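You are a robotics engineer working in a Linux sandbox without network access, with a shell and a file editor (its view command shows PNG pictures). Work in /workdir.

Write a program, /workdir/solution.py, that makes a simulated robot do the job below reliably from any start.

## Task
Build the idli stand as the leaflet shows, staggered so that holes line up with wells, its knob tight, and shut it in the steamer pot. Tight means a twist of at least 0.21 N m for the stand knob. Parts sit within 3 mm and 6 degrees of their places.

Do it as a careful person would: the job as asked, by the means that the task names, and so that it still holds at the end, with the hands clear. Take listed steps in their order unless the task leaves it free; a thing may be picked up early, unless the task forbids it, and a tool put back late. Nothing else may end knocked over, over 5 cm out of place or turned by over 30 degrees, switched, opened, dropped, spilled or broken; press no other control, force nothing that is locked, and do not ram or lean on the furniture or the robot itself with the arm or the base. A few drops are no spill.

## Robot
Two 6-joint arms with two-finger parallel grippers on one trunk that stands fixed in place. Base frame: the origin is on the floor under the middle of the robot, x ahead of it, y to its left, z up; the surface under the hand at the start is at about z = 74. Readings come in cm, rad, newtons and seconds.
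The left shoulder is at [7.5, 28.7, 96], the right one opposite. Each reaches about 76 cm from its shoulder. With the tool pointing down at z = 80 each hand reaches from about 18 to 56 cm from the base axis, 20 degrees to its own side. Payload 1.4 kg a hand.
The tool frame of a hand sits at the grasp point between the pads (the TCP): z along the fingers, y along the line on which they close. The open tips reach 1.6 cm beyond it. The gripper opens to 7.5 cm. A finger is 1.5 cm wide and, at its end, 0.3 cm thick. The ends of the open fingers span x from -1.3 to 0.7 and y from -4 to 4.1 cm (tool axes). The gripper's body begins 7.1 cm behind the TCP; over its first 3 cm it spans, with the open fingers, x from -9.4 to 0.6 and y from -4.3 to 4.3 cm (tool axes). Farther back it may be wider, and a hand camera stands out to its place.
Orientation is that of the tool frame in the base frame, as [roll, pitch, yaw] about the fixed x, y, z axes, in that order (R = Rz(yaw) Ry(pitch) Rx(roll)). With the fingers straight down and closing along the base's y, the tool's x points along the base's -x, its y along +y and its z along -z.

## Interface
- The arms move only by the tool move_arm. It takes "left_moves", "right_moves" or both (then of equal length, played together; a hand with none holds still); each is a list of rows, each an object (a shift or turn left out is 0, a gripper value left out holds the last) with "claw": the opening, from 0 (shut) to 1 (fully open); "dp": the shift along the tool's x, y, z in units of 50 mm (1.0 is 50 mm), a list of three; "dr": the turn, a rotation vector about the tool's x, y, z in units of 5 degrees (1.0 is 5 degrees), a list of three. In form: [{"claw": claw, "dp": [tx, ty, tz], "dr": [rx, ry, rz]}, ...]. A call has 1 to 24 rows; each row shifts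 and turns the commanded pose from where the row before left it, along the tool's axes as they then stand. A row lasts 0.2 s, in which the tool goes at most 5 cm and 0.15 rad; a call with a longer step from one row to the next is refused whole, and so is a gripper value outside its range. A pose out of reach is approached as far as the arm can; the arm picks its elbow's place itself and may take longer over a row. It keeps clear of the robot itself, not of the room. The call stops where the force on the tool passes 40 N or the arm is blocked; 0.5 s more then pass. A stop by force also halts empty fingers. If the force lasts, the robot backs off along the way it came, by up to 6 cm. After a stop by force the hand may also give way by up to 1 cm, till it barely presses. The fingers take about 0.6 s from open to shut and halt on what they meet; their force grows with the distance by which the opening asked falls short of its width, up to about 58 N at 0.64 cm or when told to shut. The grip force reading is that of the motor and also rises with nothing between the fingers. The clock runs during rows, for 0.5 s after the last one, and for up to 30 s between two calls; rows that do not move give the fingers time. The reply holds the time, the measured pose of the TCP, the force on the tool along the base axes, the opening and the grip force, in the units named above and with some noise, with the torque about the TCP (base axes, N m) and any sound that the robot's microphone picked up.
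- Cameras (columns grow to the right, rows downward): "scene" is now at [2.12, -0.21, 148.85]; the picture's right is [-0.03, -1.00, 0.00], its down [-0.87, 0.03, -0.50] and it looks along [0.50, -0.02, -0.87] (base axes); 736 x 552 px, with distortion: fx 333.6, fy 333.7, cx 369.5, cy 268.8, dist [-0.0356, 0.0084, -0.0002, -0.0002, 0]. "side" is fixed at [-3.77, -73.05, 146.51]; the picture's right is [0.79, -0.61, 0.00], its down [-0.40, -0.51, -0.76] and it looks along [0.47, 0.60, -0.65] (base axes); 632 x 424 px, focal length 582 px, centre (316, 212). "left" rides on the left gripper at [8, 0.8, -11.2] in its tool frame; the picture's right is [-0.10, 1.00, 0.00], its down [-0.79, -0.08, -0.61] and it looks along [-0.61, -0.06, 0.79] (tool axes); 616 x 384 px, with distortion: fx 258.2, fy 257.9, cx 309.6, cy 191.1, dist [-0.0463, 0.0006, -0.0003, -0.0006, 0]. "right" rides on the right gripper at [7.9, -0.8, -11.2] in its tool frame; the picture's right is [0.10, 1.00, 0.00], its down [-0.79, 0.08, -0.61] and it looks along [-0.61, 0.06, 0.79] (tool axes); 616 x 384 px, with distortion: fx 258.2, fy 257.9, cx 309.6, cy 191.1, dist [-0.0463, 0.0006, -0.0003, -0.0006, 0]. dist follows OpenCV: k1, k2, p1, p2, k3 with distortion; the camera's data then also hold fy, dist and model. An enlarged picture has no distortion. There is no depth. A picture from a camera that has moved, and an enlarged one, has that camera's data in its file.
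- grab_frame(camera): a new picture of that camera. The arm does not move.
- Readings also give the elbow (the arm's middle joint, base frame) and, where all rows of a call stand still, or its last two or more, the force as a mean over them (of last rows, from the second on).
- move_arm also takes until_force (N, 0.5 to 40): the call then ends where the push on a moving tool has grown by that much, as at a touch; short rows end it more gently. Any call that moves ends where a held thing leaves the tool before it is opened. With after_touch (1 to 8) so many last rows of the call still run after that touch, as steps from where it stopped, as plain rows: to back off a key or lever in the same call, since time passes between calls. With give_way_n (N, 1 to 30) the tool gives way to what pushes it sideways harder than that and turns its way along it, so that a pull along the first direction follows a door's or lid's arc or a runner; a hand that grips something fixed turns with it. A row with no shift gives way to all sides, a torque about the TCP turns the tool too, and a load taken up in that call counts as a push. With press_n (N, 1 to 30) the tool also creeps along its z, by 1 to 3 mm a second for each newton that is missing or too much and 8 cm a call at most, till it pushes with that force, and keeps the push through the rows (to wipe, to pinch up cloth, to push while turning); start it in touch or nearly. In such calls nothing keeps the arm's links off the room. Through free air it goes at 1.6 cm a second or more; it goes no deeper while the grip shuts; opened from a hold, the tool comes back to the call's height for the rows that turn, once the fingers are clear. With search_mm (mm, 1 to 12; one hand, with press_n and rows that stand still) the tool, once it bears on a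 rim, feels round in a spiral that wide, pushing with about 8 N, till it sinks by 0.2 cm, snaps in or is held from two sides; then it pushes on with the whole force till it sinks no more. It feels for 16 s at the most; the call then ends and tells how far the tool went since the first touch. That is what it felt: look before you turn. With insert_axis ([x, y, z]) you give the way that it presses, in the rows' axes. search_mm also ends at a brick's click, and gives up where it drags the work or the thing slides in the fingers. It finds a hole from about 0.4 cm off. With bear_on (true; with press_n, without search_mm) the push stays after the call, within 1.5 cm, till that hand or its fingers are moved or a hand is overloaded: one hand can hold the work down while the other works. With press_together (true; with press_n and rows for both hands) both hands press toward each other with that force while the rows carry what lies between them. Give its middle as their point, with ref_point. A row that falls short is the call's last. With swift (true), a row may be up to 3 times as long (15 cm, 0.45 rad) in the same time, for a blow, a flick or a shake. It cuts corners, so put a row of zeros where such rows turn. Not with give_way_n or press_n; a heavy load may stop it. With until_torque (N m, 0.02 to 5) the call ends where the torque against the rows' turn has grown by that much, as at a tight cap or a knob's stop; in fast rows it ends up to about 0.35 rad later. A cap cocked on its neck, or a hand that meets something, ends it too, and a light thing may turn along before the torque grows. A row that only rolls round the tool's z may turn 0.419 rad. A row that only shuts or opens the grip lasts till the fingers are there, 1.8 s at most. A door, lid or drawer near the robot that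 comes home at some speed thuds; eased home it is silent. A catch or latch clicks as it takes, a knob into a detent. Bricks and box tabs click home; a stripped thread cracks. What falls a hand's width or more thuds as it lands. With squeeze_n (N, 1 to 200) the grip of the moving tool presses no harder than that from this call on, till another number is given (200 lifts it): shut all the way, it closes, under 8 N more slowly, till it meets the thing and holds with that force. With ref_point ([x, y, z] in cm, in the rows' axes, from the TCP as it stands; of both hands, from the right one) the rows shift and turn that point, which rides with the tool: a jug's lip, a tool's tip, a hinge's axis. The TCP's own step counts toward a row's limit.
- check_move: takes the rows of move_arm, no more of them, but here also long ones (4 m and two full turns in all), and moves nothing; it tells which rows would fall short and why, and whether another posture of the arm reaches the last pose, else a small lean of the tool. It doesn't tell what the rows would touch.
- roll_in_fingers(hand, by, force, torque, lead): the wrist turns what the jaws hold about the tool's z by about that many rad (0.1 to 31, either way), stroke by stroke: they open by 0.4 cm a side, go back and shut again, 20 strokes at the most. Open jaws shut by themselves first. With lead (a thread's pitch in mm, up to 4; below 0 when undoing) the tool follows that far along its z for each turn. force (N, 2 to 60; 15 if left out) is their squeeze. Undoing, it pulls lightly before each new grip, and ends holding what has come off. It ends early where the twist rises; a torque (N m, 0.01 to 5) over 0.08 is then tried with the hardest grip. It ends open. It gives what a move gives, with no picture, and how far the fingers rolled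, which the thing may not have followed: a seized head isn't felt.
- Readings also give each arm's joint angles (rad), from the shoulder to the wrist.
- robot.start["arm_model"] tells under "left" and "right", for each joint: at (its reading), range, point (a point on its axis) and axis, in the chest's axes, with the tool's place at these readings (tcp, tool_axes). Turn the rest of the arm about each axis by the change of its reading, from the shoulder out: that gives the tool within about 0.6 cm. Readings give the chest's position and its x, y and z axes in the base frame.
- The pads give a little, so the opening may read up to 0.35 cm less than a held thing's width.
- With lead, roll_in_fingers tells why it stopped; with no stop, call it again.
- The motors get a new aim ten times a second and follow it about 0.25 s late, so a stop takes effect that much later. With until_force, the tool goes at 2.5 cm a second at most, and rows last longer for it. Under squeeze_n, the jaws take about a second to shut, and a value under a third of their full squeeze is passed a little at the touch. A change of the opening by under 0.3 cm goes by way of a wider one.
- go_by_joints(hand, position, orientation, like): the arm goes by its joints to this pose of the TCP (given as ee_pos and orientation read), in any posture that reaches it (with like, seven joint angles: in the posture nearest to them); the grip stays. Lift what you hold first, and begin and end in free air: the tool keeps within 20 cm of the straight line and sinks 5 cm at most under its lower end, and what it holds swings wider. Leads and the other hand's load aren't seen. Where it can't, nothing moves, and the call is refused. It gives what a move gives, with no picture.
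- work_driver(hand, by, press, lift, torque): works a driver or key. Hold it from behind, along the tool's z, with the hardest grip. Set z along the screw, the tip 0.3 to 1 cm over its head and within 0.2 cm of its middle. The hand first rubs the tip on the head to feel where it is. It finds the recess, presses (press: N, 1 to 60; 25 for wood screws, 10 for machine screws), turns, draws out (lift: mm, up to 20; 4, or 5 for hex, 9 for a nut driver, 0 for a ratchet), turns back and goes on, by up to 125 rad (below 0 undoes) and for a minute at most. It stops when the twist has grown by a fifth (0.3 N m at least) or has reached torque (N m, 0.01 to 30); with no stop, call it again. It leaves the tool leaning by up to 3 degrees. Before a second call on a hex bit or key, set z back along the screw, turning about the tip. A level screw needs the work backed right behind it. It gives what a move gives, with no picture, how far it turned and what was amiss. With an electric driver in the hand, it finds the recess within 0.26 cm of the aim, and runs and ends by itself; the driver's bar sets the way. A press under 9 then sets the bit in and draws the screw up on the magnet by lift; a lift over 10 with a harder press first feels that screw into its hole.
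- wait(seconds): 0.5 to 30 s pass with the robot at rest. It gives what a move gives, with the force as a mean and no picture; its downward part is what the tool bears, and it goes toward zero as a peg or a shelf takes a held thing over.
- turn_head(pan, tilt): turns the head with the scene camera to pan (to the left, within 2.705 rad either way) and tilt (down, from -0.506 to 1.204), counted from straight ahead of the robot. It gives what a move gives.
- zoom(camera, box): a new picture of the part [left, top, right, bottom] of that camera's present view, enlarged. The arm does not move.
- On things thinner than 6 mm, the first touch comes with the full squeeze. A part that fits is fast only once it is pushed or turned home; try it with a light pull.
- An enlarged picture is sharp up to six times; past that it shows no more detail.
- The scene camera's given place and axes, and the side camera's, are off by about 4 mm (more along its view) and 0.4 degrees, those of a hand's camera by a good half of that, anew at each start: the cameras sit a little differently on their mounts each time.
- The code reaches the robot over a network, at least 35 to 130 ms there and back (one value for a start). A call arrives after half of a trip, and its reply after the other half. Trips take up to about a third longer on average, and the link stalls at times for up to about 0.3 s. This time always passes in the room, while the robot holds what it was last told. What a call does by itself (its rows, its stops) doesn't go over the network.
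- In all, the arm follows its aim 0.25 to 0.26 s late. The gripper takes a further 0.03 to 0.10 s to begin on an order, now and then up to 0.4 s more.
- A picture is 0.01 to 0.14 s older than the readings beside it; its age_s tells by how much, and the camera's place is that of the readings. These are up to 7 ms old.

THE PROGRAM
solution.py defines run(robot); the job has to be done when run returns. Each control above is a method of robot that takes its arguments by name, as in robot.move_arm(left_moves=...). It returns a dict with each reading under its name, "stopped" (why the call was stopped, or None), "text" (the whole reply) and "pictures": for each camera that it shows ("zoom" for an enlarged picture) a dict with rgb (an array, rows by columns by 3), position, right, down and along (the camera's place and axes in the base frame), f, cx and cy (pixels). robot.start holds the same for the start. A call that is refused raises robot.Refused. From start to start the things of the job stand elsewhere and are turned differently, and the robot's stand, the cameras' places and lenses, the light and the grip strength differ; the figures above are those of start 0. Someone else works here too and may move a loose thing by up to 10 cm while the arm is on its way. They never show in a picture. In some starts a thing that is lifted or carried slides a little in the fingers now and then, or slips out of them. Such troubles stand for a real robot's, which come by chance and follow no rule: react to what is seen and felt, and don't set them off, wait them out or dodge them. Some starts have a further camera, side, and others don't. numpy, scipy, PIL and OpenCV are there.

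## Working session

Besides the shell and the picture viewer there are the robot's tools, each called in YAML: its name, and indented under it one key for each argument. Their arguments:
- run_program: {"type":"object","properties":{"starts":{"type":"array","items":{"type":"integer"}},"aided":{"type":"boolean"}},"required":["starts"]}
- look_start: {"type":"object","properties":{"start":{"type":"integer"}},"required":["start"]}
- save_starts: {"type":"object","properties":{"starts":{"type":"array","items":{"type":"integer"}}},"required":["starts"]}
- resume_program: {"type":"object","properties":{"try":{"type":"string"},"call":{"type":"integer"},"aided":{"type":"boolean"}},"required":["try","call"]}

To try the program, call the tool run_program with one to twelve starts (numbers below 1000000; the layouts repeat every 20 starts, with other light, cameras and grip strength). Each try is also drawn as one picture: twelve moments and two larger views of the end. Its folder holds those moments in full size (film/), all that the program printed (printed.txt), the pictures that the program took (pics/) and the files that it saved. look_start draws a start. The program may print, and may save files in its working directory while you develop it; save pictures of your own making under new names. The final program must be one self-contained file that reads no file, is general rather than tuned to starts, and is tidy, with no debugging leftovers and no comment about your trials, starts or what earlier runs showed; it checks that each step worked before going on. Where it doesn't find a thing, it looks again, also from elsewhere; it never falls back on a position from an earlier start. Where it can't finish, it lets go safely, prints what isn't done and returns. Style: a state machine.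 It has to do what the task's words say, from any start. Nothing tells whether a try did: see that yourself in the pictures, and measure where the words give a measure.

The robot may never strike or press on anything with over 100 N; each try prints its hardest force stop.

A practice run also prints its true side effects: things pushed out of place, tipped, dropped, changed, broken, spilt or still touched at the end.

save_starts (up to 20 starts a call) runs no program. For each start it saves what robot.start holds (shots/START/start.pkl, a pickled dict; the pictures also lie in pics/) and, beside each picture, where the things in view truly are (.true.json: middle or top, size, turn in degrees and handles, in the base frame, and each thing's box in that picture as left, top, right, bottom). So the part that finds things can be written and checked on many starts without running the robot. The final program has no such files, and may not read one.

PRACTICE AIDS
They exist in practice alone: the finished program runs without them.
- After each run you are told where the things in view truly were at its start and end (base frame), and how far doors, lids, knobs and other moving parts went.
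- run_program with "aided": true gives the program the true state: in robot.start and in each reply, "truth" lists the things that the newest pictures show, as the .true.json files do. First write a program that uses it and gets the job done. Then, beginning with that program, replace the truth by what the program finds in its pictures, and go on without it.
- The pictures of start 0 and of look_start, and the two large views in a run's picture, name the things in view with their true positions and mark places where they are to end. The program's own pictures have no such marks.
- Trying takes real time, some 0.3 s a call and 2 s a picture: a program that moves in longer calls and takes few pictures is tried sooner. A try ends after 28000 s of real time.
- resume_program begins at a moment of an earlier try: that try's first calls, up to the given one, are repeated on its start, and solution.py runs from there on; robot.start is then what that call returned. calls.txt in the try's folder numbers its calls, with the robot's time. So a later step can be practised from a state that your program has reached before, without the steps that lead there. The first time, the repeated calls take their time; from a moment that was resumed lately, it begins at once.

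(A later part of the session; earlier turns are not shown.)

run_program:
  starts: [201,207,213,218,219,200,203,204,205,206,210,211]

```text
start 201: the program ran to its end; ended at 892 s after 717 calls; force stops 0; side effects: none; picture: runs/030_start201/film.png
truly, at the start (base frame, cm): idli stand middle [45.0, -13.8, 82.1], turned -1.0 degrees; spacer sleeve middle [23.2, -13.9, 75.0], turned 116.0 degrees; idli plate middle [32.8, 24.0, 75.5], turned -93.0 degrees; spacer sleeve middle [36.5, -9.0, 75.0], turned -84.0 degrees; idli plate middle [31.8, 6.0, 75.5], turned -68.0 degrees; spacer sleeve middle [29.3, -15.1, 75.0], turned 170.0 degrees; idli plate middle [50.8, 23.1, 75.5], turned -133.0 degrees; spacer sleeve middle [27.2, -40.1, 75.0], turned -3.0 degrees; idli plate middle [49.9, 5.0, 75.5], turned -83.0 degrees; steamer pot middle [49.7, -37.0, 81.8], turned -45.0 degrees; steamer lid middle [33.2, -50.5, 77.8], turned -90.0 degrees; stand knob middle [21.2, -31.0, 75.6], turned -94.0 degrees; orange tray middle [29.7, -28.5, 74.5], turned -90.0 degrees; teal tray middle [41.3, 14.5, 74.5], turned -93.0 degrees; leaflet middle [72.3, -13.8, 87.3], turned -90.0 degrees
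truly, at the end (base frame, cm): idli stand middle [51.6, -37.6, 82.5], turned 30.0 degrees; spacer sleeve middle [51.6, -37.6, 86.9], turned 57.0 degrees; idli plate middle [51.6, -37.6, 88.0], turned -132.0 degrees; spacer sleeve middle [51.7, -37.7, 77.0], turned -56.0 degrees; idli plate middle [51.6, -37.6, 78.1], turned -70.0 degrees; spacer sleeve middle [51.7, -37.6, 80.3], turned 145.0 degrees; idli plate middle [51.6, -37.6, 84.7], turned 169.0 degrees; spacer sleeve middle [51.6, -37.7, 83.6], turned 121.0 degrees; idli plate middle [51.6, -37.6, 81.4], turned -10.0 degrees; steamer pot middle [51.7, -37.7, 81.8], turned -44.0 degrees; steamer lid middle [51.7, -37.6, 92.6], turned -78.0 degrees; stand knob middle [51.6, -37.6, 90.8], turned 6.0 degrees; orange tray middle [29.7, -28.5, 74.5], turned -90.0 degrees
Looking again: the plate has slipped out of the fingers.
Looking again: something holds the right arm back.
Looking again: the right arm was stopped: stopped in row 20 (right hand): the arm was blocked; the commanded pose is now the measured one.
Looking again: the right arm was stopped: stopped in row 2 (right hand): the arm was blocked (forearm on something outside); the commanded pose is now the measured one.
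The stand is built, its knob is tight and it is shut in the pot.

start 207: the program ran to its end; ended at 792 s after 668 calls; force stops 0; side effects: none; picture: runs/030_start207/film.png
truly, at the start (base frame, cm): idli stand middle [52.8, -3.6, 82.1], turned 170.0 degrees; spacer sleeve middle [36.1, -29.8, 75.0], turned 49.0 degrees; idli plate middle [35.1, 35.3, 75.5], turned -89.0 degrees; spacer sleeve middle [34.7, -15.2, 75.4], turned 116.0 degrees; idli plate middle [35.5, 17.2, 75.5], turned -64.0 degrees; spacer sleeve middle [31.9, 0.8, 75.0], turned -73.0 degrees; idli plate middle [53.2, 35.6, 75.5], turned -129.0 degrees; spacer sleeve middle [28.8, -6.6, 75.0], turned 179.0 degrees; idli plate middle [53.6, 17.5, 75.5], turned -79.0 degrees; steamer pot middle [54.7, -27.0, 81.8], turned -45.0 degrees; steamer lid middle [38.2, -40.5, 77.8], turned -90.0 degrees; stand knob middle [38.7, -0.1, 75.6], turned -121.0 degrees; orange tray middle [34.7, -18.5, 74.5], turned -90.0 degrees; teal tray middle [44.4, 26.4, 74.5], turned -89.0 degrees
truly, at the end (base frame, cm): idli stand middle [54.6, -27.0, 82.5], turned 73.0 degrees; spacer sleeve middle [54.6, -26.9, 86.9], turned 53.0 degrees; idli plate middle [54.6, -26.9, 88.0], turned 122.0 degrees; spacer sleeve middle [54.6, -26.9, 83.6], turned 21.0 degrees; idli plate middle [54.5, -26.9, 78.1], turned -175.0 degrees; spacer sleeve middle [54.5, -27.0, 77.0], turned 171.0 degrees; idli plate middle [54.6, -26.9, 84.7], turned 63.0 degrees; spacer sleeve middle [54.5, -27.0, 80.3], turned 48.0 degrees; idli plate middle [54.6, -26.9, 81.4], turned 124.0 degrees; steamer pot middle [54.7, -27.0, 81.8], turned -45.0 degrees; steamer lid middle [54.7, -26.9, 92.6], turned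 -69.0 degrees; stand knob middle [54.6, -27.0, 90.8], turned 96.0 degrees; teal tray middle [44.4, 26.4, 74.5], turned -89.0 degrees
The stand is built, its knob is tight and it is shut in the pot.

start 213: the program ran to its end; ended at 879 s after 792 calls; force stops 0; side effects: none; picture: runs/030_start213/film.png
truly, at the start (base frame, cm): idli stand middle [48.1, -9.3, 82.1], turned -91.0 degrees; idli plate middle [37.4, 32.1, 75.5], turned -93.0 degrees; spacer sleeve middle [61.1, -10.7, 75.0], turned -146.0 degrees; idli plate middle [36.6, 14.0, 75.5], turned -68.0 degrees; spacer sleeve middle [33.7, -4.6, 75.0], turned -162.0 degrees; idli plate middle [55.8, 38.0, 75.5], turned 101.0 degrees; spacer sleeve middle [38.3, -10.1, 75.0], turned 89.0 degrees; idli plate middle [54.6, 13.1, 75.5], turned -83.0 degrees; steamer pot middle [54.7, -32.0, 81.8], turned -45.0 degrees; steamer lid middle [36.3, -45.1, 77.8], turned -88.0 degrees; stand knob middle [26.8, -17.7, 75.6], turned 45.0 degrees; teal tray middle [46.0, 22.6, 74.5], turned -93.0 degrees; orange tray middle [34.7, -23.5, 74.5], turned -90.0 degrees
truly, at the end (base frame, cm): idli stand middle [54.7, -31.9, 82.5], turned -55.0 degrees; idli plate middle [54.6, -32.0, 81.4], turned -123.0 degrees; spacer sleeve middle [54.6, -32.0, 77.0], turned -49.0 degrees; idli plate middle [54.6, -32.0, 78.1], turned -61.0 degrees; spacer sleeve middle [54.6, -31.9, 83.6], turned -142.0 degrees; idli plate middle [54.6, -31.9, 88.0], turned 115.0 degrees; spacer sleeve middle [54.7, -32.0, 86.9], turned 147.0 degrees; idli plate middle [54.6, -31.9, 84.7], turned -64.0 degrees; steamer pot middle [54.7, -32.0, 81.8], turned -45.0 degrees; steamer lid middle [54.6, -32.0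, 92.6], turned -50.0 degrees; stand knob middle [54.7, -31.9, 90.8], turned -5.0 degrees; orange tray middle [34.7, -23.5, 74.5], turned -90.0 degrees
The stand is built, its knob is tight and it is shut in the pot.

start 218: the program ran to its end; ended at 782 s after 642 calls; force stops 0; side effects: none; picture: runs/030_start218/film.png
truly, at the start (base frame, cm): idli stand middle [48.7, -14.0, 82.1], turned -90.0 degrees; spacer sleeve middle [35.6, -8.8, 75.0], turned -139.0 degrees; idli plate middle [37.7, 25.7, 75.5], turned -92.0 degrees; spacer sleeve middle [62.2, -11.1, 75.0], turned 110.0 degrees; idli plate middle [37.1, 7.6, 75.5], turned -67.0 degrees; spacer sleeve middle [57.4, -4.5, 75.0], turned -9.0 degrees; idli plate middle [55.8, 25.1, 75.5], turned -132.0 degrees; spacer sleeve middle [28.5, -15.9, 75.0], turned -47.0 degrees; idli plate middle [55.2, 7.0, 75.5], turned -82.0 degrees; steamer pot middle [54.7, -37.0, 81.8], turned -45.0 degrees; steamer lid middle [38.2, -50.5, 77.8], turned -90.0 degrees; stand knob middle [31.5, -30.3, 76.0], turned 42.0 degrees; orange tray middle [34.7, -28.5, 74.5], turned -90.0 degrees; teal tray middle [46.5, 16.4, 74.5], turned -92.0 degrees; leaflet middle [76.9, -13.1, 87.3], turned -89.0 degrees
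truly, at the end (base frame, cm): idli stand middle [54.7, -37.1, 82.5], turned 179.0 degrees; spacer sleeve middle [54.7, -37.2, 83.6], turned 115.0 degrees; idli plate middle [54.7, -37.1, 88.0], turned 112.0 degrees; spacer sleeve middle [54.7, -37.0, 80.3], turned 83.0 degrees; idli plate middle [54.7, -37.1, 78.1], turned 171.0 degrees; spacer sleeve middle [54.7, -37.2, 77.0], turned -93.0 degrees; idli plate middle [54.7, -37.1, 81.4], turned 111.0 degrees; spacer sleeve middle [54.7, -37.1, 86.9], turned 177.0 degrees; idli plate middle [54.7, -37.1, 84.7], turned 172.0 degrees; steamer pot middle [54.7, -37.0, 81.8], turned -45.0 degrees; steamer lid middle [54.7, -36.9, 92.6], turned -51.0 degrees; stand knob middle [54.7, -37.1, 90.8], turned -97.0 degrees; orange tray middle [34.7, -28.5, 74.5], turned -90.0 degrees
The stand is built, its knob is tight and it is shut in the pot.

start 219: the program ran to its end; ended at 837 s after 724 calls; force stops 0; side effects: none; picture: runs/030_start219/film.png
truly, at the start (base frame, cm): idli stand middle [47.1, -8.3, 82.1], turned 160.0 degrees; spacer sleeve middle [35.1, -11.3, 75.0], turned 2.0 degrees; idli plate middle [30.2, 29.5, 75.5], turned -88.0 degrees; idli plate middle [30.9, 11.4, 75.5], turned -63.0 degrees; spacer sleeve middle [34.4, -3.9, 75.0], turned -41.0 degrees; idli plate middle [48.3, 30.2, 75.5], turned -128.0 degrees; spacer sleeve middle [29.2, -20.2, 75.4], turned -155.0 degrees; idli plate middle [49.0, 12.1, 75.5], turned -78.0 degrees; steamer pot middle [49.7, -32.0, 81.8], turned -45.0 degrees; steamer lid middle [33.2, -45.5, 77.8], turned -90.0 degrees; stand knob middle [27.3, -11.5, 75.6], turned 111.0 degrees; orange tray middle [28.6, -24.1, 74.5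], turned -91.0 degrees; teal tray middle [39.6, 20.8, 74.5], turned -88.0 degrees; leaflet middle [71.8, -6.4, 87.3], turned -91.0 degrees
truly, at the end (base frame, cm): idli stand middle [49.5, -31.9, 82.5], turned -157.0 degrees; spacer sleeve middle [49.6, -32.0, 80.3], turned 25.0 degrees; idli plate middle [49.5, -31.9, 88.0], turned -115.0 degrees; idli plate middle [49.5, -32.0, 78.1], turned -52.0 degrees; spacer sleeve middle [49.6, -32.0, 77.0], turned -12.0 degrees; idli plate middle [49.5, -31.9, 81.4], turned -113.0 degrees; spacer sleeve middle [49.5, -31.9, 86.9], turned -137.0 degrees; idli plate middle [49.5, -31.9, 84.7], turned -54.0 degrees; steamer pot middle [49.7, -32.0, 81.8], turned -45.0 degrees; steamer lid middle [49.6, -31.9, 92.6], turned -69.0 degrees; stand knob middle [49.5, -31.9, 90.8], turned 52.0 degrees; orange tray middle [28.6, -24.1, 74.5], turned -91.0 degrees
Looking again: the built stand has slipped out of the fingers.
The stand is built, its knob is tight and it is shut in the pot.

start 200: the program ran to its end; ended at 803 s after 732 calls; force stops 0; side effects: none; picture: runs/030_start200/film.png
truly, at the start (base frame, cm): idli stand middle [50.1, -3.8, 82.1], turned 79.0 degrees; spacer sleeve middle [34.5, -3.1, 75.0], turned -71.0 degrees; idli plate middle [36.7, 36.1, 75.5], turned -89.0 degrees; spacer sleeve middle [26.4, -21.1, 75.0], turned -155.0 degrees; idli plate middle [36.9, 18.1, 75.5], turned -64.0 degrees; spacer sleeve middle [61.2, -7.6, 75.0], turned -143.0 degrees; idli plate middle [54.8, 36.4, 75.5], turned -129.0 degrees; spacer sleeve middle [30.4, 2.4, 75.0], turned -115.0 degrees; idli plate middle [55.0, 18.3, 75.5], turned -79.0 degrees; steamer pot middle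 [54.7, -27.0, 81.8], turned -45.0 degrees; steamer lid middle [38.2, -40.5, 77.8], turned -90.0 degrees; stand knob middle [35.4, -17.0, 76.0], turned -104.0 degrees; orange tray middle [34.7, -18.5, 74.5], turned -90.0 degrees; teal tray middle [45.9, 27.2, 74.5], turned -89.0 degrees
truly, at the end (base frame, cm): idli stand middle [54.8, -26.9, 82.5], turned 179.0 degrees; spacer sleeve middle [54.8, -26.9, 80.3], turned 18.0 degrees; idli plate middle [54.8, -26.9, 88.0], turned -66.0 degrees; spacer sleeve middle [54.8, -26.9, 86.9], turned -26.0 degrees; idli plate middle [54.8, -26.9, 84.7], turned -6.0 degrees; spacer sleeve middle [54.8, -26.9, 77.0], turned -29.0 degrees; idli plate middle [54.7, -26.9, 81.4], turned -65.0 degrees; spacer sleeve middle [54.8, -26.8, 83.6], turned -37.0 degrees; idli plate middle [54.8, -26.9, 78.1], turned -4.0 degrees; steamer pot middle [54.7, -27.0, 81.8], turned -45.0 degrees; steamer lid middle [54.6, -27.0, 92.6], turned -53.0 degrees; stand knob middle [54.8, -26.9, 90.8], turned -35.0 degrees; teal tray middle [45.9, 27.2, 74.5], turned -89.0 degrees
Looking again: the plate is not where it was.
The stand is built, its knob is tight and it is shut in the pot.

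start 203: the program ran to its end; ended at 879 s after 735 calls; force stops 0; side effects: none; picture: runs/030_start203/film.png
truly, at the start (base frame, cm): idli stand middle [47.3, 3.8, 82.1], turned 5.0 degrees; spacer sleeve middle [37.6, -10.6, 75.0], turned -61.0 degrees; idli plate middle [46.9, 40.0, 75.5], turned -91.0 degrees; spacer sleeve middle [36.1, -22.2, 75.0], turned 161.0 degrees; idli plate middle [46.6, 21.9, 75.5], turned -66.0 degrees; spacer sleeve middle [60.0, 2.3, 75.0], turned -139.0 degrees; idli plate middle [65.0, 39.6, 75.5], turned -131.0 degrees; spacer sleeve middle [43.8, -25.4, 75.0], turned 113.0 degrees; idli plate middle [64.7, 21.6, 75.5], turned -81.0 degrees; steamer pot middle [64.7, -22.0, 81.8], turned -45.0 degrees; steamer lid middle [47.6, -33.8, 78.4], turned -90.0 degrees; stand knob middle [37.2, 3.9, 75.6], turned 168.0 degrees; teal tray middle [55.8, 30.8, 74.5], turned -91.0 degrees; orange tray middle [44.7, -13.5, 74.5], turned -90.0 degrees
truly, at the end (base frame, cm): idli stand middle [64.8, -22.0, 82.5], turned 48.0 degrees; spacer sleeve middle [64.8, -21.9, 80.3], turned -12.0 degrees; idli plate middle [64.7, -22.0, 78.1], turned -96.0 degrees; spacer sleeve middle [64.8, -22.0, 83.6], turned -121.0 degrees; idli plate middle [64.7, -22.0, 81.4], turned -36.0 degrees; spacer sleeve middle [64.8, -22.0, 77.0], turned -87.0 degrees; idli plate middle [64.7, -22.0, 88.0], turned -158.0 degrees; spacer sleeve middle [64.7, -22.0, 86.9], turned -166.0 degrees; idli plate middle [64.7, -22.0, 84.7], turned -97.0 degrees; steamer pot middle [64.7, -22.0, 81.8], turned -45.0 degrees; steamer lid middle [64.8, -21.9, 92.6], turned -63.0 degrees; stand knob middle [64.8, -22.0, 90.8], turned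 132.0 degrees
The stand is built, its knob is tight and it is shut in the pot.

start 204: the program ran to its end; ended at 820 s after 754 calls; force stops 0; side effects: none; picture: runs/030_start204/film.png
truly, at the start (base frame, cm): idli stand middle [44.1, -4.9, 82.1], turned -90.0 degrees; spacer sleeve middle [56.1, -3.8, 75.0], turned -36.0 degrees; idli plate middle [31.0, 31.9, 75.5], turned -90.0 degrees; spacer sleeve middle [33.6, -5.7, 75.0], turned 133.0 degrees; idli plate middle [31.0, 13.8, 75.5], turned -65.0 degrees; spacer sleeve middle [27.9, -31.4, 75.0], turned -114.0 degrees; idli plate middle [49.1, 31.9, 75.5], turned -130.0 degrees; idli plate middle [49.1, 13.8, 75.5], turned -80.0 degrees; steamer pot middle [49.7, -27.0, 81.8], turned -45.0 degrees; steamer lid middle [33.2, -40.5, 77.8], turned -90.0 degrees; stand knob middle [23.4, -8.9, 75.6], turned 53.0 degrees; orange tray middle [29.7, -18.5, 74.5], turned -90.0 degrees; teal tray middle [40.1, 22.9, 74.5], turned -90.0 degrees; leaflet middle [72.4, -2.7, 87.3], turned -87.0 degrees
truly, at the end (base frame, cm): idli stand middle [49.8, -26.8, 82.5], turned -45.0 degrees; spacer sleeve middle [49.7, -26.8, 77.0], turned 0.0 degrees; idli plate middle [49.8, -26.8, 88.0], turned -111.0 degrees; spacer sleeve middle [49.8, -26.8, 80.3], turned 170.0 degrees; idli plate middle [49.8, -26.9, 78.1], turned -48.0 degrees; spacer sleeve middle [49.8, -26.8, 86.9], turned 25.0 degrees; idli plate middle [49.7, -26.9, 81.4], turned -109.0 degrees; idli plate middle [49.7, -26.8, 84.7], turned -50.0 degrees; steamer pot middle [49.7, -27.0, 81.8], turned -45.0 degrees; steamer lid middle [49.6, -26.9, 92.6], turned -66.0 degrees; stand knob middle [49.8, -26.8,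 90.8], turned 106.0 degrees; orange tray middle [29.7, -18.5, 74.5], turned -90.0 degrees; teal tray middle [40.1, 22.9, 74.5], turned -90.0 degrees
The stand is built, its knob is tight and it is shut in the pot.

start 205: the program ran to its end; ended at 772 s after 645 calls; force stops 0; side effects: none; picture: runs/030_start205/film.png
truly, at the start (base frame, cm): idli stand middle [57.0, 2.0, 82.1], turned 177.0 degrees; spacer sleeve middle [26.0, -0.1, 75.0], turned -138.0 degrees; idli plate middle [35.6, 36.5, 75.5], turned -88.0 degrees; spacer sleeve middle [31.0, -3.5, 75.0], turned -76.0 degrees; idli plate middle [36.1, 18.5, 75.5], turned -63.0 degrees; spacer sleeve middle [37.1, 0.0, 75.0], turned -105.0 degrees; idli plate middle [53.7, 37.0, 75.5], turned -128.0 degrees; spacer sleeve middle [45.8, -5.5, 75.0], turned 112.0 degrees; idli plate middle [54.2, 18.9, 75.5], turned -78.0 degrees; steamer pot middle [54.7, -27.0, 81.8], turned -45.0 degrees; steamer lid middle [38.2, -40.5, 77.8], turned -90.0 degrees; stand knob middle [50.3, -7.7, 75.6], turned 82.0 degrees; orange tray middle [32.3, -17.6, 74.5], turned -90.0 degrees; teal tray middle [44.9, 27.7, 74.5], turned -88.0 degrees
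truly, at the end (base frame, cm): idli stand middle [54.8, -27.0, 82.5], turned -173.0 degrees; spacer sleeve middle [54.7, -27.0, 86.9], turned -88.0 degrees; idli plate middle [54.7, -27.0, 88.0], turned -147.0 degrees; spacer sleeve middle [54.8, -27.0, 83.6], turned -43.0 degrees; idli plate middle [54.7, -27.0, 84.7], turned -87.0 degrees; spacer sleeve middle [54.7, -27.0, 77.0], turned -84.0 degrees; idli plate middle [54.7, -27.0, 81.4], turned -146.0 degrees; spacer sleeve middle [54.7, -27.0, 80.3], turned 137.0 degrees; idli plate middle [54.7, -27.0, 78.1], turned -85.0 degrees; steamer pot middle [54.7, -27.0, 81.8], turned -45.0 degrees; steamer lid middle [54.7, -26.9, 92.6], turned -69.0 degrees; stand knob middle [54.8, -27.0, 90.8], turned 91.0 degrees; teal tray middle [44.9, 27.7, 74.5], turned -88.0 degrees
The stand is built, its knob is tight and it is shut in the pot.

start 206: the program ran to its end; ended at 765 s after 642 calls; force stops 0; side effects: none; picture: runs/030_start206/film.png
truly, at the start (base frame, cm): idli stand middle [51.6, -13.3, 82.1], turned -82.0 degrees; spacer sleeve middle [32.9, -33.4, 75.4], turned -35.0 degrees; idli plate middle [36.4, 25.0, 75.5], turned -94.0 degrees; spacer sleeve middle [35.7, -23.8, 75.4], turned -28.0 degrees; idli plate middle [35.3, 6.9, 75.5], turned -69.0 degrees; spacer sleeve middle [36.4, -6.0, 75.0], turned 48.0 degrees; idli plate middle [54.5, 23.9, 75.5], turned -134.0 degrees; spacer sleeve middle [61.4, -18.6, 75.0], turned 26.0 degrees; idli plate middle [53.3, 5.8, 75.5], turned -84.0 degrees; steamer pot middle [54.7, -37.0, 81.8], turned -45.0 degrees; steamer lid middle [38.2, -50.5, 77.8], turned -90.0 degrees; stand knob middle [32.8, -13.1, 75.6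], turned -24.0 degrees; teal tray middle [44.9, 15.4, 74.5], turned -94.0 degrees; orange tray middle [33.7, -28.9, 74.5], turned -89.0 degrees
truly, at the end (base frame, cm): idli stand middle [54.8, -37.0, 82.5], turned -170.0 degrees; spacer sleeve middle [54.8, -37.0, 86.9], turned -88.0 degrees; idli plate middle [54.7, -37.0, 88.0], turned 126.0 degrees; spacer sleeve middle [54.8, -37.0, 83.6], turned -109.0 degrees; idli plate middle [54.8, -37.0, 78.1], turned -174.0 degrees; spacer sleeve middle [54.7, -37.1, 80.3], turned -58.0 degrees; idli plate middle [54.8, -37.0, 84.7], turned 66.0 degrees; spacer sleeve middle [54.8, -37.1, 77.0], turned -53.0 degrees; idli plate middle [54.7, -37.0, 81.4], turned -114.0 degrees; steamer pot middle [54.7, -37.0, 81.8], turned -45.0 degrees; steamer lid middle [54.7, -36.9, 92.6], turned -81.0 degrees; stand knob middle [54.8, -37.0, 90.8], turned -151.0 degrees; orange tray middle [33.7, -28.9, 74.5], turned -89.0 degrees
The stand is built, its knob is tight and it is shut in the pot.

start 210: the program ran to its end; ended at 743 s after 665 calls; force stops 0; side effects: none; picture: runs/030_start210/film.png
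truly, at the start (base frame, cm): idli stand middle [49.3, -1.7, 82.1], turned -84.0 degrees; spacer sleeve middle [28.1, -25.5, 75.0], turned 114.0 degrees; idli plate middle [35.9, 34.8, 75.5], turned -88.0 degrees; spacer sleeve middle [33.2, 3.0, 75.0], turned -136.0 degrees; idli plate middle [36.6, 16.8, 75.5], turned -63.0 degrees; spacer sleeve middle [31.8, -6.3, 75.0], turned -102.0 degrees; idli plate middle [54.0, 35.5, 75.5], turned -128.0 degrees; spacer sleeve middle [35.8, -1.4, 75.0], turned -179.0 degrees; idli plate middle [54.7, 17.4, 75.5], turned -78.0 degrees; steamer pot middle [54.7, -27.0, 81.8], turned -45.0 degrees; steamer lid middle [38.2, -40.5, 77.8], turned -90.0 degrees; stand knob middle [31.5, -32.0, 75.6], turned 126.0 degrees; orange tray middle [34.7, -18.5, 74.5], turned -90.0 degrees; teal tray middle [45.3, 26.1, 74.5], turned -88.0 degrees; paste cup middle [74.7, 26.5, 77.6], turned -90.0 degrees
truly, at the end (base frame, cm): idli stand middle [54.6, -27.0, 82.5], turned 171.0 degrees; spacer sleeve middle [54.6, -26.9, 86.9], turned -30.0 degrees; idli plate middle [54.6, -26.9, 88.0], turned 94.0 degrees; spacer sleeve middle [54.6, -27.0, 83.6], turned 127.0 degrees; idli plate middle [54.6, -26.9, 84.7], turned 154.0 degrees; spacer sleeve middle [54.6, -26.9, 77.0], turned 172.0 degrees; idli plate middle [54.7, -26.9, 81.4], turned 95.0 degrees; spacer sleeve middle [54.7, -26.9, 80.3], turned 87.0 degrees; idli plate middle [54.6, -26.9, 78.1], turned 155.0 degrees; steamer pot middle [54.7, -27.0, 81.8], turned -45.0 degrees; steamer lid middle [54.6, -26.9, 92.6], turned -68.0 degrees; stand knob middle [54.6, -27.0, 90.8], turned 77.0 degrees
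Looking again: the plate is not where it was.
The stand is built, its knob is tight and it is shut in the pot.

start 211: the program ran to its end; ended at 817 s after 647 calls; force stops 0; side effects: none; picture: runs/030_start211/film.png
truly, at the start (base frame, cm): idli stand middle [46.9, -9.9, 82.1], turned 171.0 degrees; spacer sleeve middle [25.4, -9.9, 75.0], turned -8.0 degrees; idli plate middle [25.3, 26.1, 75.5], turned -86.0 degrees; spacer sleeve middle [36.0, -9.6, 75.0], turned 152.0 degrees; idli plate middle [26.4, 8.0, 75.5], turned -61.0 degrees; spacer sleeve middle [32.4, -11.1, 75.0], turned 104.0 degrees; idli plate middle [45.8, 28.9, 75.5], turned 91.0 degrees; spacer sleeve middle [24.6, -5.4, 75.0], turned -13.0 degrees; idli plate middle [44.5, 9.1, 75.5], turned -76.0 degrees; steamer pot middle [44.7, -37.0, 81.8], turned -45.0 degrees; steamer lid middle [28.2, -50.5, 77.8], turned -90.0 degrees; stand knob middle [35.4, -18.6, 75.6], turned 20.0 degrees; orange tray middle [24.5, -25.6, 74.5], turned -90.0 degrees; teal tray middle [34.9, 17.6, 74.5], turned -86.0 degrees; leaflet middle [67.1, -13.0, 87.3], turned -88.0 degrees; paste cup middle [64.7, 16.5, 77.6], turned -90.0 degrees
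truly, at the end (base frame, cm): idli stand middle [44.7, -37.0, 82.5], turned 57.0 degrees; spacer sleeve middle [44.7, -37.0, 86.9], turned -175.0 degrees; idli plate middle [44.7, -37.0, 88.0], turned 87.0 degrees; spacer sleeve middle [44.7, -37.0, 77.0], turned 27.0 degrees; idli plate middle [44.7, -36.9, 81.4], turned 88.0 degrees; spacer sleeve middle [44.7, -37.0, 80.3], turned -52.0 degrees; idli plate middle [44.7, -37.0, 84.7], turned -93.0 degrees; spacer sleeve middle [44.6, -37.0, 83.6], turned 173.0 degrees; idli plate middle [44.7, -36.9, 78.1], turned 149.0 degrees; steamer pot middle [44.7, -37.0, 81.8], turned -45.0 degrees; steamer lid middle [44.6, -37.0, 92.6], turned -12.0 degrees; stand knob middle [44.7, -37.0, 90.8], turned -130.0 degrees; orange tray middle [24.5, -25.6, 74.5], turned -90.0 degrees
Looking again: the plate is not where it was.
The stand is built, its knob is tight and it is shut in the pot.
```

```bash
cd /workdir; grep -n -E '^==|!' runs/030_start201/log.txt | cut -c1-220 | sed -n 1,140p
```

```text
1:== begin call 0 t 0 real 0 cpu 1
16:== calibrate call 34 t 10 real 81 cpu 5
25:== calibrate call 49 t 44 real 123 cpu 7
34:== look call 66 t 77 real 171 cpu 10
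37:== pick call 81 t 77 real 205 cpu 14
47:== thread call 88 t 93 real 220 cpu 14
71:== look call 102 t 109 real 248 cpu 14
74:== pick call 117 t 113 real 284 cpu 18
84:== thread call 125 t 130 real 300 cpu 18
121:== look call 143 t 152 real 343 cpu 19
125:== pick call 157 t 156 real 382 cpu 23
135:== thread call 164 t 174 real 400 cpu 23
165:== look call 182 t 194 real 444 cpu 23
169:== pick call 196 t 198 real 482 cpu 27
179:== thread call 203 t 214 real 497 cpu 27
203:== look call 216 t 231 real 526 cpu 28
207:== pick call 229 t 236 real 554 cpu 31
217:== thread call 236 t 250 real 563 cpu 31
241:== look call 251 t 268 real 599 cpu 31
245:== pick call 264 t 272 real 626 cpu 34
255:== thread call 270 t 285 real 637 cpu 34
257:  ! 272 move_arm stopped in row 10 (left hand): the held thing left the tool; the commanded pose is now the measured one ['stopped in row 10 (left hand): the held thing left the tool; the commanded pose is now the me
258:== recover call 272 t 289 real 641 cpu 34 the plate has slipped out of the fingers
261:== look call 273 t 290 real 642 cpu 34
266:== pick call 287 t 295 real 668 cpu 37
276:== thread call 293 t 308 real 680 cpu 37
312:== look call 310 t 328 real 724 cpu 38
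316:== pick call 323 t 334 real 753 cpu 41
326:== thread call 330 t 353 real 774 cpu 41
350:== look call 344 t 370 real 802 cpu 42
354:== pick call 355 t 374 real 826 cpu 44
364:== thread call 362 t 390 real 840 cpu 44
401:== look call 380 t 409 real 874 cpu 45
405:== pick call 390 t 413 real 897 cpu 48
407:  ! 391 move_arm None ['the right forearm leant on something, up to 23 N']
408:== recover call 391 t 421 real 903 cpu 48 something holds the right arm back
410:  ! 392 move_arm None ['the right forearm leant on something, up to 23 N']
412:== look call 392 t 422 real 905 cpu 48
413:  ! 393 move_arm None ['the right forearm leant on something, up to 22 N']
417:== pick call 402 t 427 real 932 cpu 51
419:  ! 403 move_arm stopped in row 20 (right hand): the arm was blocked; the commanded pose is now the measured one ['the right forearm leant on something, up to 16 N', 'stopped in row 20 (right hand): the arm was block
420:== recover call 403 t 435 real 937 cpu 51 the right arm was stopped: stopped in row 20 (right hand): the arm was blocked; the commanded pose is now the measured one
423:== look call 404 t 437 real 939 cpu 51
427:== pick call 415 t 442 real 962 cpu 53
437:== look call 421 t 452 real 974 cpu 53
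442:== set_aside call 431 t 456 real 995 cpu 54
450:== look call 437 t 466 real 1006 cpu 55
455:== pick call 447 t 469 real 1026 cpu 57
457:  ! 448 move_arm None ['the right forearm leant on something, up to 5 N']
461:  ! 450 move_arm stopped in row 2 (right hand): the arm was blocked (forearm on something outside); the commanded pose is now the measured one ['the right forearm leant on something, up to 17 N', 'stopped in row 2 (r
462:== recover call 450 t 478 real 1034 cpu 57 the right arm was stopped: stopped in row 2 (right hand): the arm was blocked (forearm on something outside); the commanded pose is now the measured one
466:== look call 452 t 480 real 1037 cpu 57
471:== pick call 463 t 486 real 1055 cpu 59
481:== set_aside call 469 t 499 real 1069 cpu 59
490:== look call 478 t 515 real 1092 cpu 60
495:== pick call 489 t 525 real 1120 cpu 62
505:== thread call 495 t 540 real 1138 cpu 62
531:== look call 510 t 556 real 1180 cpu 62
536:== reach_knob call 518 t 560 real 1197 cpu 64
546:== screw call 526 t 575 real 1220 cpu 64
554:== screw call 531 t 588 real 1249 cpu 65
562:== screw call 536 t 602 real 1280 cpu 65
570:== screw call 541 t 615 real 1309 cpu 65
578:== screw call 546 t 629 real 1341 cpu 65
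586:== screw call 551 t 642 real 1373 cpu 65
594:== screw call 556 t 656 real 1408 cpu 66
602:== screw call 561 t 669 real 1450 cpu 66
610:== screw call 566 t 683 real 1503 cpu 66
618:== screw call 571 t 696 real 1558 cpu 66
626:== screw call 576 t 709 real 1608 cpu 66
634:== screw call 581 t 722 real 1658 cpu 67
642:== screw call 586 t 735 real 1714 cpu 67
650:== screw call 591 t 749 real 1764 cpu 67
658:== screw call 598 t 764 real 1800 cpu 67
666:== tighten call 605 t 779 real 1841 cpu 67
677:== look call 621 t 797 real 1915 cpu 68
682:== pick call 631 t 805 real 1944 cpu 69
692:== put_in_pot call 640 t 820 real 1970 cpu 70
735:== look call 670 t 851 real 2087 cpu 71
741:== pick call 678 t 854 real 2108 cpu 73
751:== cover call 685 t 866 real 2125 cpu 73
770:== look call 701 t 885 real 2172 cpu 74
774:== finish call 717 t 889 real 2204 cpu 77
```

View /workdir/runs/030_start201/film.png

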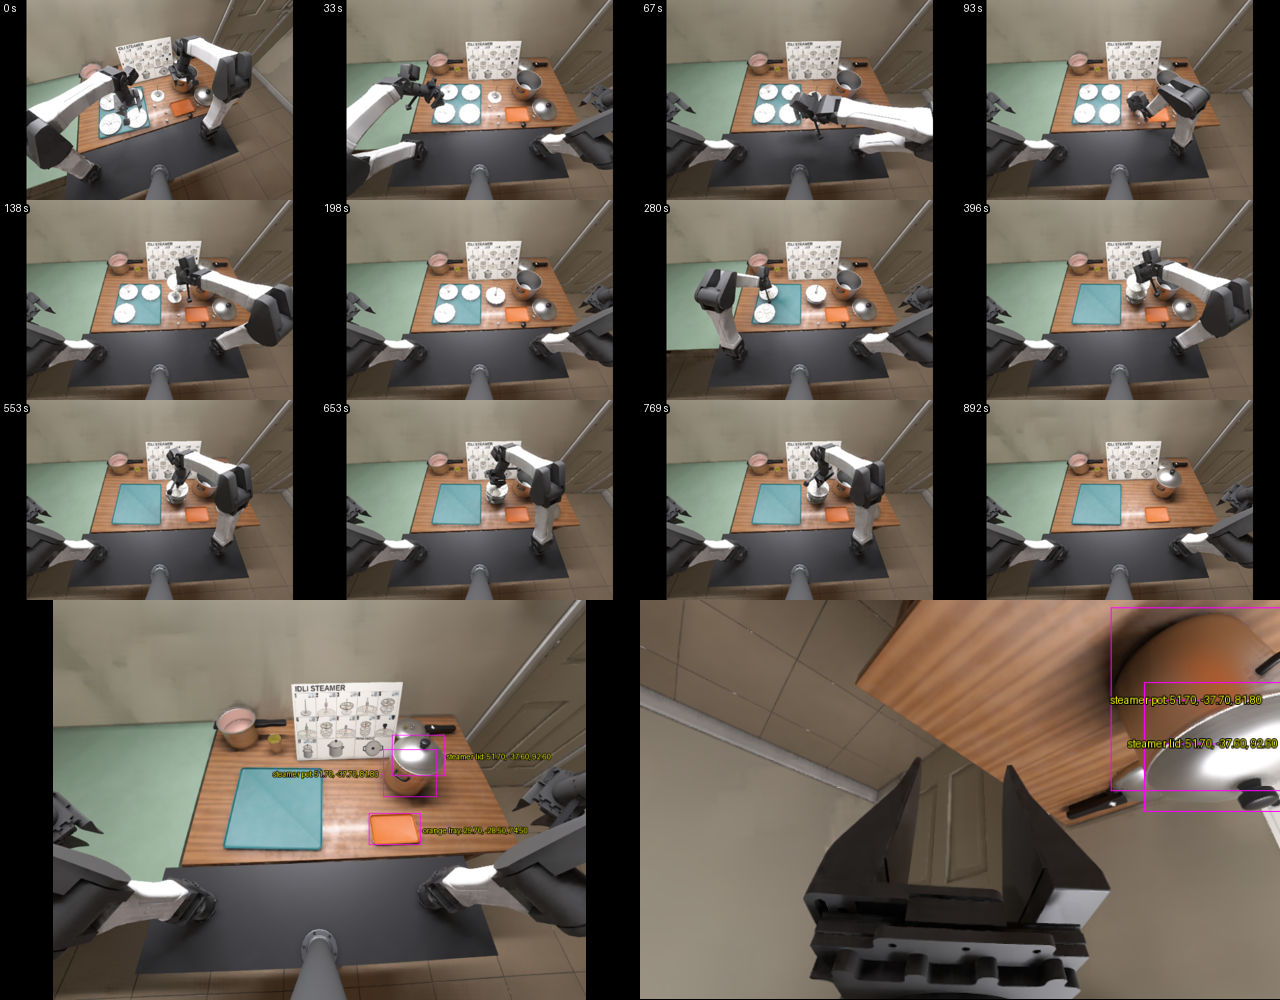

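```bash
cd /workdir; sed -n '401,496p' runs/030_start201/log.txt | grep -v ' fit ' | cut -c1-260; sed -n 1,16p runs/030_start201/log.txt | cut -c1-200; ls runs/030_start201/ runs/030_start201/film; grep -E '^(39[01]|40[23]|44[89]|450) ' runs/030_start201/calls.txt | cut -c1-300
```

```text
== look call 380 t 409 real 874 cpu 45
    state at call 381
    scene tiers 4 top_spacer False covered False plates 0 spacers 0 knob True
       plate [ 44.2  -14.27  87.46] yaw -11 lean 0.0
== pick call 390 t 413 real 897 cpu 48
    knob [ 20.45 -30.84  74.2 ] right [ 13.74  -2.54  76.33 -15.82 -32.  ] -> set_aside
  ! 391 move_arm None ['the right forearm leant on something, up to 23 N']
== recover call 391 t 421 real 903 cpu 48 something holds the right arm back
    bear 0.0 391 [ 22.32 -30.76  80.7 ] lag [-2.59  0.16 -1.37  1.21  7.3  -0.62] F [-5.3  2.7 13.2] T [-0.02 -0.09 -0.02]
  ! 392 move_arm None ['the right forearm leant on something, up to 23 N']
    release 392 opening 5.98 [ 22.21 -30.77  80.78] lag [-2.49  0.17 -1.45  1.06  6.81 -0.84] F [-4.7  3.3 13. ] T [-0.04 -0.07 -0.02]
== look call 392 t 422 real 905 cpu 48
  ! 393 move_arm None ['the right forearm leant on something, up to 22 N']
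    state at call 393
    scene tiers 4 top_spacer False covered False plates 0 spacers 0 knob True
       plate [ 44.21 -14.27  87.45] yaw -11 lean 0.0
== pick call 402 t 427 real 932 cpu 51
    knob [ 20.44 -30.84  74.2 ] right [ 13.77  -2.15  76.33 -23.71 -32.  ] -> set_aside
  ! 403 move_arm stopped in row 20 (right hand): the arm was blocked; the commanded pose is now the measured one ['the right forearm leant on something, up to 16 N', 'stopped in row 20 (right hand): the arm was blocked; the commanded pose is now the measured o
== recover call 403 t 435 real 937 cpu 51 the right arm was stopped: stopped in row 20 (right hand): the arm was blocked; the commanded pose is now the measured one
    bear 0.0 403 [ 19.97 -30.52  79.76] lag [0. 0. 0. 0. 0. 0.] F [ 0.3  0.2 -1.2] T [-0.03 -0.02 -0.01]
    release 404 opening 5.98 [ 19.98 -30.51  79.74] lag [-0.01 -0.01  0.02 -0.    0.   -0.  ] F [-0.3  0.1 -1. ] T [ 0.    0.02 -0.02]
== look call 404 t 437 real 939 cpu 51
    state at call 406
    scene tiers 4 top_spacer False covered False plates 0 spacers 0 knob True
       plate [ 44.21 -14.27  87.45] yaw -11 lean 0.0
== pick call 415 t 442 real 962 cpu 53
    lid [ 32.35 -50.59  73.88] right [ 33.31 -38.05  79.88   0.03  32.74] -> set_aside
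    settle 416 [ 32.23 -50.55  82.8 ] lag [ 0.    0.02  0.09  0.11 -0.08 -0.04] F [-0.3  0.   0.7] T [ 0.02  0.05 -0.01] trim [0. 0. 0.]
    sight lid [ 31.91 -50.87  73.82] off [-0.44 -0.28 -0.07] 
    slide 418 [ 31.95 -50.78  80.8 ] lag [-0.1  -0.02  0.02 -0.05 -0.16  0.13] F [0.4 0.6 1.4] T [ 0.02  0.07 -0.02]
    slide 419 [ 31.89 -50.8   79.92] lag [-0.05  0.01 -0.1   0.03 -0.07  0.01] F [-0.6  0.9  2.6] T [ 0.07  0.09 -0.06]
    settle 419 [ 31.89 -50.8   79.92] lag [-0.05  0.01 -0.1   0.03 -0.07  0.01] F [-0.6  0.9  2.6] T [ 0.07  0.09 -0.06] trim [-0.03 -0.02  0.04]
    grip 420 opening 3.09 [ 31.85 -50.85  79.93] lag [-0.01  0.06 -0.11 -0.08  0.16 -0.14] F [ 1.  -0.1  1.1] T [ 0.01  0.06 -0.07]
    bear 2.2 421 [ 31.94 -50.8   79.92] lag [-0.1   0.01 -0.1  -0.02  0.18 -0.11] F [ 0.8 -0.7 -0.1] T [0.11 0.12 0.03]
== look call 421 t 452 real 974 cpu 53
    slide 422 [ 31.85 -50.84  83.09] lag [-0.01  0.04 -0.18  0.26  0.38  0.01] F [ 1.  -0.3 -3. ] T [-0.05 -0.04  0.04]
    state at call 423
    scene tiers 4 top_spacer False covered False plates 0 spacers 0 knob True
       plate [ 44.2  -14.26  87.45] yaw -11 lean 0.0
== set_aside call 431 t 456 real 995 cpu 54
    settle 432 [ 31.85 -53.8   83.07] lag [ 0.09 -0.1  -0.14  0.04 -0.09 -0.21] F [-0.4 -0.2 -1.1] T [ 0.08  0.07 -0.03] trim [0. 0. 0.]
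    slide 433 [ 31.87 -53.77  80.67] lag [ 0.07 -0.13 -0.04 -0.04 -0.01  0.01] F [-1.3 -0.8 -0.1] T [0.06 0.08 0.06]
    settle 433 [ 31.87 -53.77  80.67] lag [ 0.07 -0.13 -0.04 -0.04 -0.01  0.01] F [-1.3 -0.8 -0.1] T [0.06 0.08 0.06] trim [0. 0. 0.]
    slide 434 [ 31.87 -53.91  79.99] lag [ 0.06  0.01 -0.17  0.08  0.12  0.07] F [0.5 0.9 0.8] T [ 0.11  0.19 -0.01]
    bear 0.0 435 [ 31.88 -53.87  79.98] lag [ 0.05 -0.03 -0.15  0.04  0.08  0.07] F [ 1.4 -2.5  0.7] T [0.06 0.16 0.02]
    release 436 opening 4.66 [ 31.85 -53.82  79.91] lag [ 0.09 -0.08 -0.08 -0.11 -0.09  0.07] F [-1.7  0.9  0.5] T [ 0.02  0.03 -0.01]
    slide 437 [ 31.97 -53.9   82.97] lag [-0.03  0.   -0.04  0.03  0.07  0.13] F [-0.3  0.3 -2.7] T [-0.08 -0.06 -0.04]
== look call 437 t 466 real 1006 cpu 55
    state at call 438
    scene tiers 4 top_spacer False covered False plates 0 spacers 0 knob True
       plate [ 44.21 -14.27  87.44] yaw -11 lean 0.0
       lid [ 32.37 -53.59  73.93] yaw 0 lean 0.3
== pick call 447 t 469 real 1026 cpu 57
    knob [ 20.45 -30.84  74.2 ] right [ 13.77  -2.16  76.33 -23.71 -32.  ] -> set_aside
  ! 448 move_arm None ['the right forearm leant on something, up to 5 N']
    settle 448 [ 19.69 -30.42  79.46] lag [ 0.07 -0.09 -0.13  0.    0.5  -0.04] F [0.6 1.  2.8] T [ 0.02  0.13 -0.02] trim [0. 0. 0.]
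    sight knob [ 20.12 -31.26  74.29] off [-0.33 -0.43  0.09] 
  ! 450 move_arm stopped in row 2 (right hand): the arm was blocked (forearm on something outside); the commanded pose is now the measured one ['the right forearm leant on something, up to 17 N', 'stopped in row 2 (right hand): the arm was blocked (forearm on 
== recover call 450 t 478 real 1034 cpu 57 the right arm was stopped: stopped in row 2 (right hand): the arm was blocked (forearm on something outside); the commanded pose is now the measured one
    bear 0.0 450 [ 19.74 -30.79  78.04] lag [0. 0. 0. 0. 0. 0.] F [ 0.   0.  -0.6] T [ 0.   -0.05  0.01]
    release 451 opening 5.96 [ 19.78 -30.8   78.07] lag [-0.04  0.01 -0.03 -0.   -0.    0.  ] F [-1.   0.1  0.3] T [-0.04  0.03 -0.03]
    slide 452 [ 19.9  -30.8   79.43] lag [-0.17  0.01 -0.02 -0.04  0.14  0.06] F [ 0.2 -0.6 -1.2] T [ 0.   -0.03 -0.01]
== look call 452 t 480 real 1037 cpu 57
    state at call 454
    scene tiers 4 top_spacer False covered False plates 0 spacers 0 knob True
       plate [ 44.2  -14.27  87.45] yaw -11 lean 0.0
       pot [ 50.9  -37.84  73.99] yaw 0 lean 0.2
== pick call 463 t 486 real 1055 cpu 59
    knob [ 20.44 -30.84  74.2 ] right [ 13.82  -1.8   76.33 -31.57 -32.  ] -> set_aside
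    settle 464 [ 19.7  -30.43  79.18] lag [ 0.11  0.    0.15 -0.07  0.07 -0.09] F [0.5 1.3 1.6] T [ 0.    0.04 -0.05] trim [0. 0. 0.]
    sight knob [ 20.11 -31.3   74.17] off [-0.34 -0.46 -0.02] 
    slide 466 [ 19.46 -30.83  77.26] lag [ 0.01 -0.05  0.04 -0.06 -0.25 -0.01] F [0.9 1.  1.1] T [0.03 0.04 0.01]
    slide 467 [ 19.32 -30.85  76.34] lag [ 0.16 -0.03 -0.04 -0.09 -0.22  0.13] F [0.3 0.2 1.8] T [ 0.05  0.1  -0.07]
    settle 468 [ 19.5  -30.91  76.31] lag [-0.03  0.03 -0.   -0.09  0.12 -0.14] F [ 0.1  0.8 -0.9] T [-0.01  0.03 -0.03] trim [ 0.11 -0.01  0.06]
    grip 469 opening 2.79 [ 19.6  -30.93  76.32] lag [-0.13  0.05 -0.01 -0.07  0.24 -0.28] F [-1.   0.9  0.2] T [ 0.01 -0.02 -0.02]
    bear 0.2 469 [ 19.6  -30.93  76.32] lag [-0.13  0.05 -0.01 -0.07  0.24 -0.28] F [-1.   0.9  0.2] T [ 0.01 -0.02 -0.02]
== set_aside call 469 t 499 real 1069 cpu 59
    slide 470 [ 19.46 -30.97  79.35] lag [ 0.01  0.08 -0.04  0.24  0.02  0.16] F [-1.1  1.1 -3.6] T [ 0.04 -0.09  0.01]
    settle 473 [ 28.06 -10.72  79.03] lag [ 0.09  0.16  0.12  0.05 -0.39 -0.24] F [ 0.3  0.6 -1.2] T [-0.02 -0.01  0.01] trim [-0.22 -0.16  0.  ]
    slide 474 [ 27.95 -10.53  76.98] lag [ 0.2  -0.04 -0.14  0.05 -0.25 -0.1 ] F [1.5 0.4 0.5] T [-0.06  0.04  0.04]
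    settle 475 [ 28.05 -10.64  76.77] lag [ 0.1   0.07  0.07  0.24 -0.3   0.08] F [-1.2 -1.3  0.1] T [ 0.   -0.02 -0.03] trim [-0.12 -0.18 -0.06]
    slide 476 [ 28.14 -10.62  76.55] lag [ 0.01  0.06 -0.5   0.04  0.05 -0.05] F [-0.2  0.7  2.2] T [ 0.07  0.04 -0.07]
    bear 0.0 476 [ 28.14 -10.62  76.55] lag [ 0.01  0.06 -0.5   0.04  0.05 -0.05] F [-0.2  0.7  2.2] T [ 0.07  0.04 -0.07]
    release 477 opening 4.49 [ 28.04 -10.74  76.31] lag [ 0.11  0.18 -0.27  0.73 -0.11 -0.16] F [ 0.2 -2.1  0.9] T [-0.07  0.01  0.05]
    slide 478 [ 28.14 -10.64  79.22] lag [ 0.01  0.08 -0.08 -0.29  0.21 -0.04] F [ 0.4  1.5 -0.8] T [ 0.02 -0.05  0.01]
== look call 478 t 515 real 1092 cpu 60
    state at call 480
    scene tiers 4 top_spacer False covered False plates 0 spacers 0 knob True
       plate [ 44.21 -14.27  87.45] yaw -11 lean 0.0
       knob [ 28.07 -10.4   74.2 ] yaw 0 lean 0.0
== pick call 489 t 525 real 1120 cpu 62
    knob [ 28.07 -10.4   74.2 ] right [29.25 41.46 75.9  15.13 25.  ] -> thread
== begin call 0 t 0 real 0 cpu 1
    scene tiers 0 top_spacer False covered False plates 4 spacers 4 knob True
       stand [ 44.41 -13.86  74.04] yaw 0 lean 0.3
       pot [ 48.79 -37.    74.03] yaw 0 lean 0.4
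       lid [ 32.3  -50.47  73.88] yaw 0 lean 0.4
       knob [ 20.4  -30.73  74.2 ] yaw -0 lean 0.0
       spacer [ 26.29 -39.87  74.2 ] yaw -0 lean 0.0
       spacer [35.83 -8.95 74.2 ] yaw 0 lean 0.0
       spacer [ 22.53 -13.77  74.2 ] yaw -0 lean 0.0
       spacer [ 28.61 -15.02  74.19] yaw -0 lean 0.1
       plate [49.4   4.91 75.51] yaw -53 lean 0.2
       plate [32.47 24.09 75.5 ] yaw 57 lean 0.1
       plate [50.5  22.98 75.54] yaw 17 lean 0.2
       plate [31.38  6.01 75.48] yaw -38 lean 0.3
    scene tiers 0 top_spacer False covered False plates 4 spacers 4 knob True
== calibrate call 34 t 10 real 81 cpu 5
runs/030_start201/:
calls.txt
dev.pkl
film
film.png
log.txt
pics
printed.txt
solution.py

runs/030_start201/film:
00_0s.png
01_33s.png
02_67s.png
03_93s.png
04_138s.png
05_198s.png
06_280s.png
07_396s.png
08_553s.png
09_653s.png
10_769s.png
11_892s.png
390 416.2 s check_move
391 421.0 s move_arm
402 430.4 s check_move
403 435.3 s move_arm
448 476.2 s move_arm
449 476.6 s zoom
450 477.8 s move_arm
```

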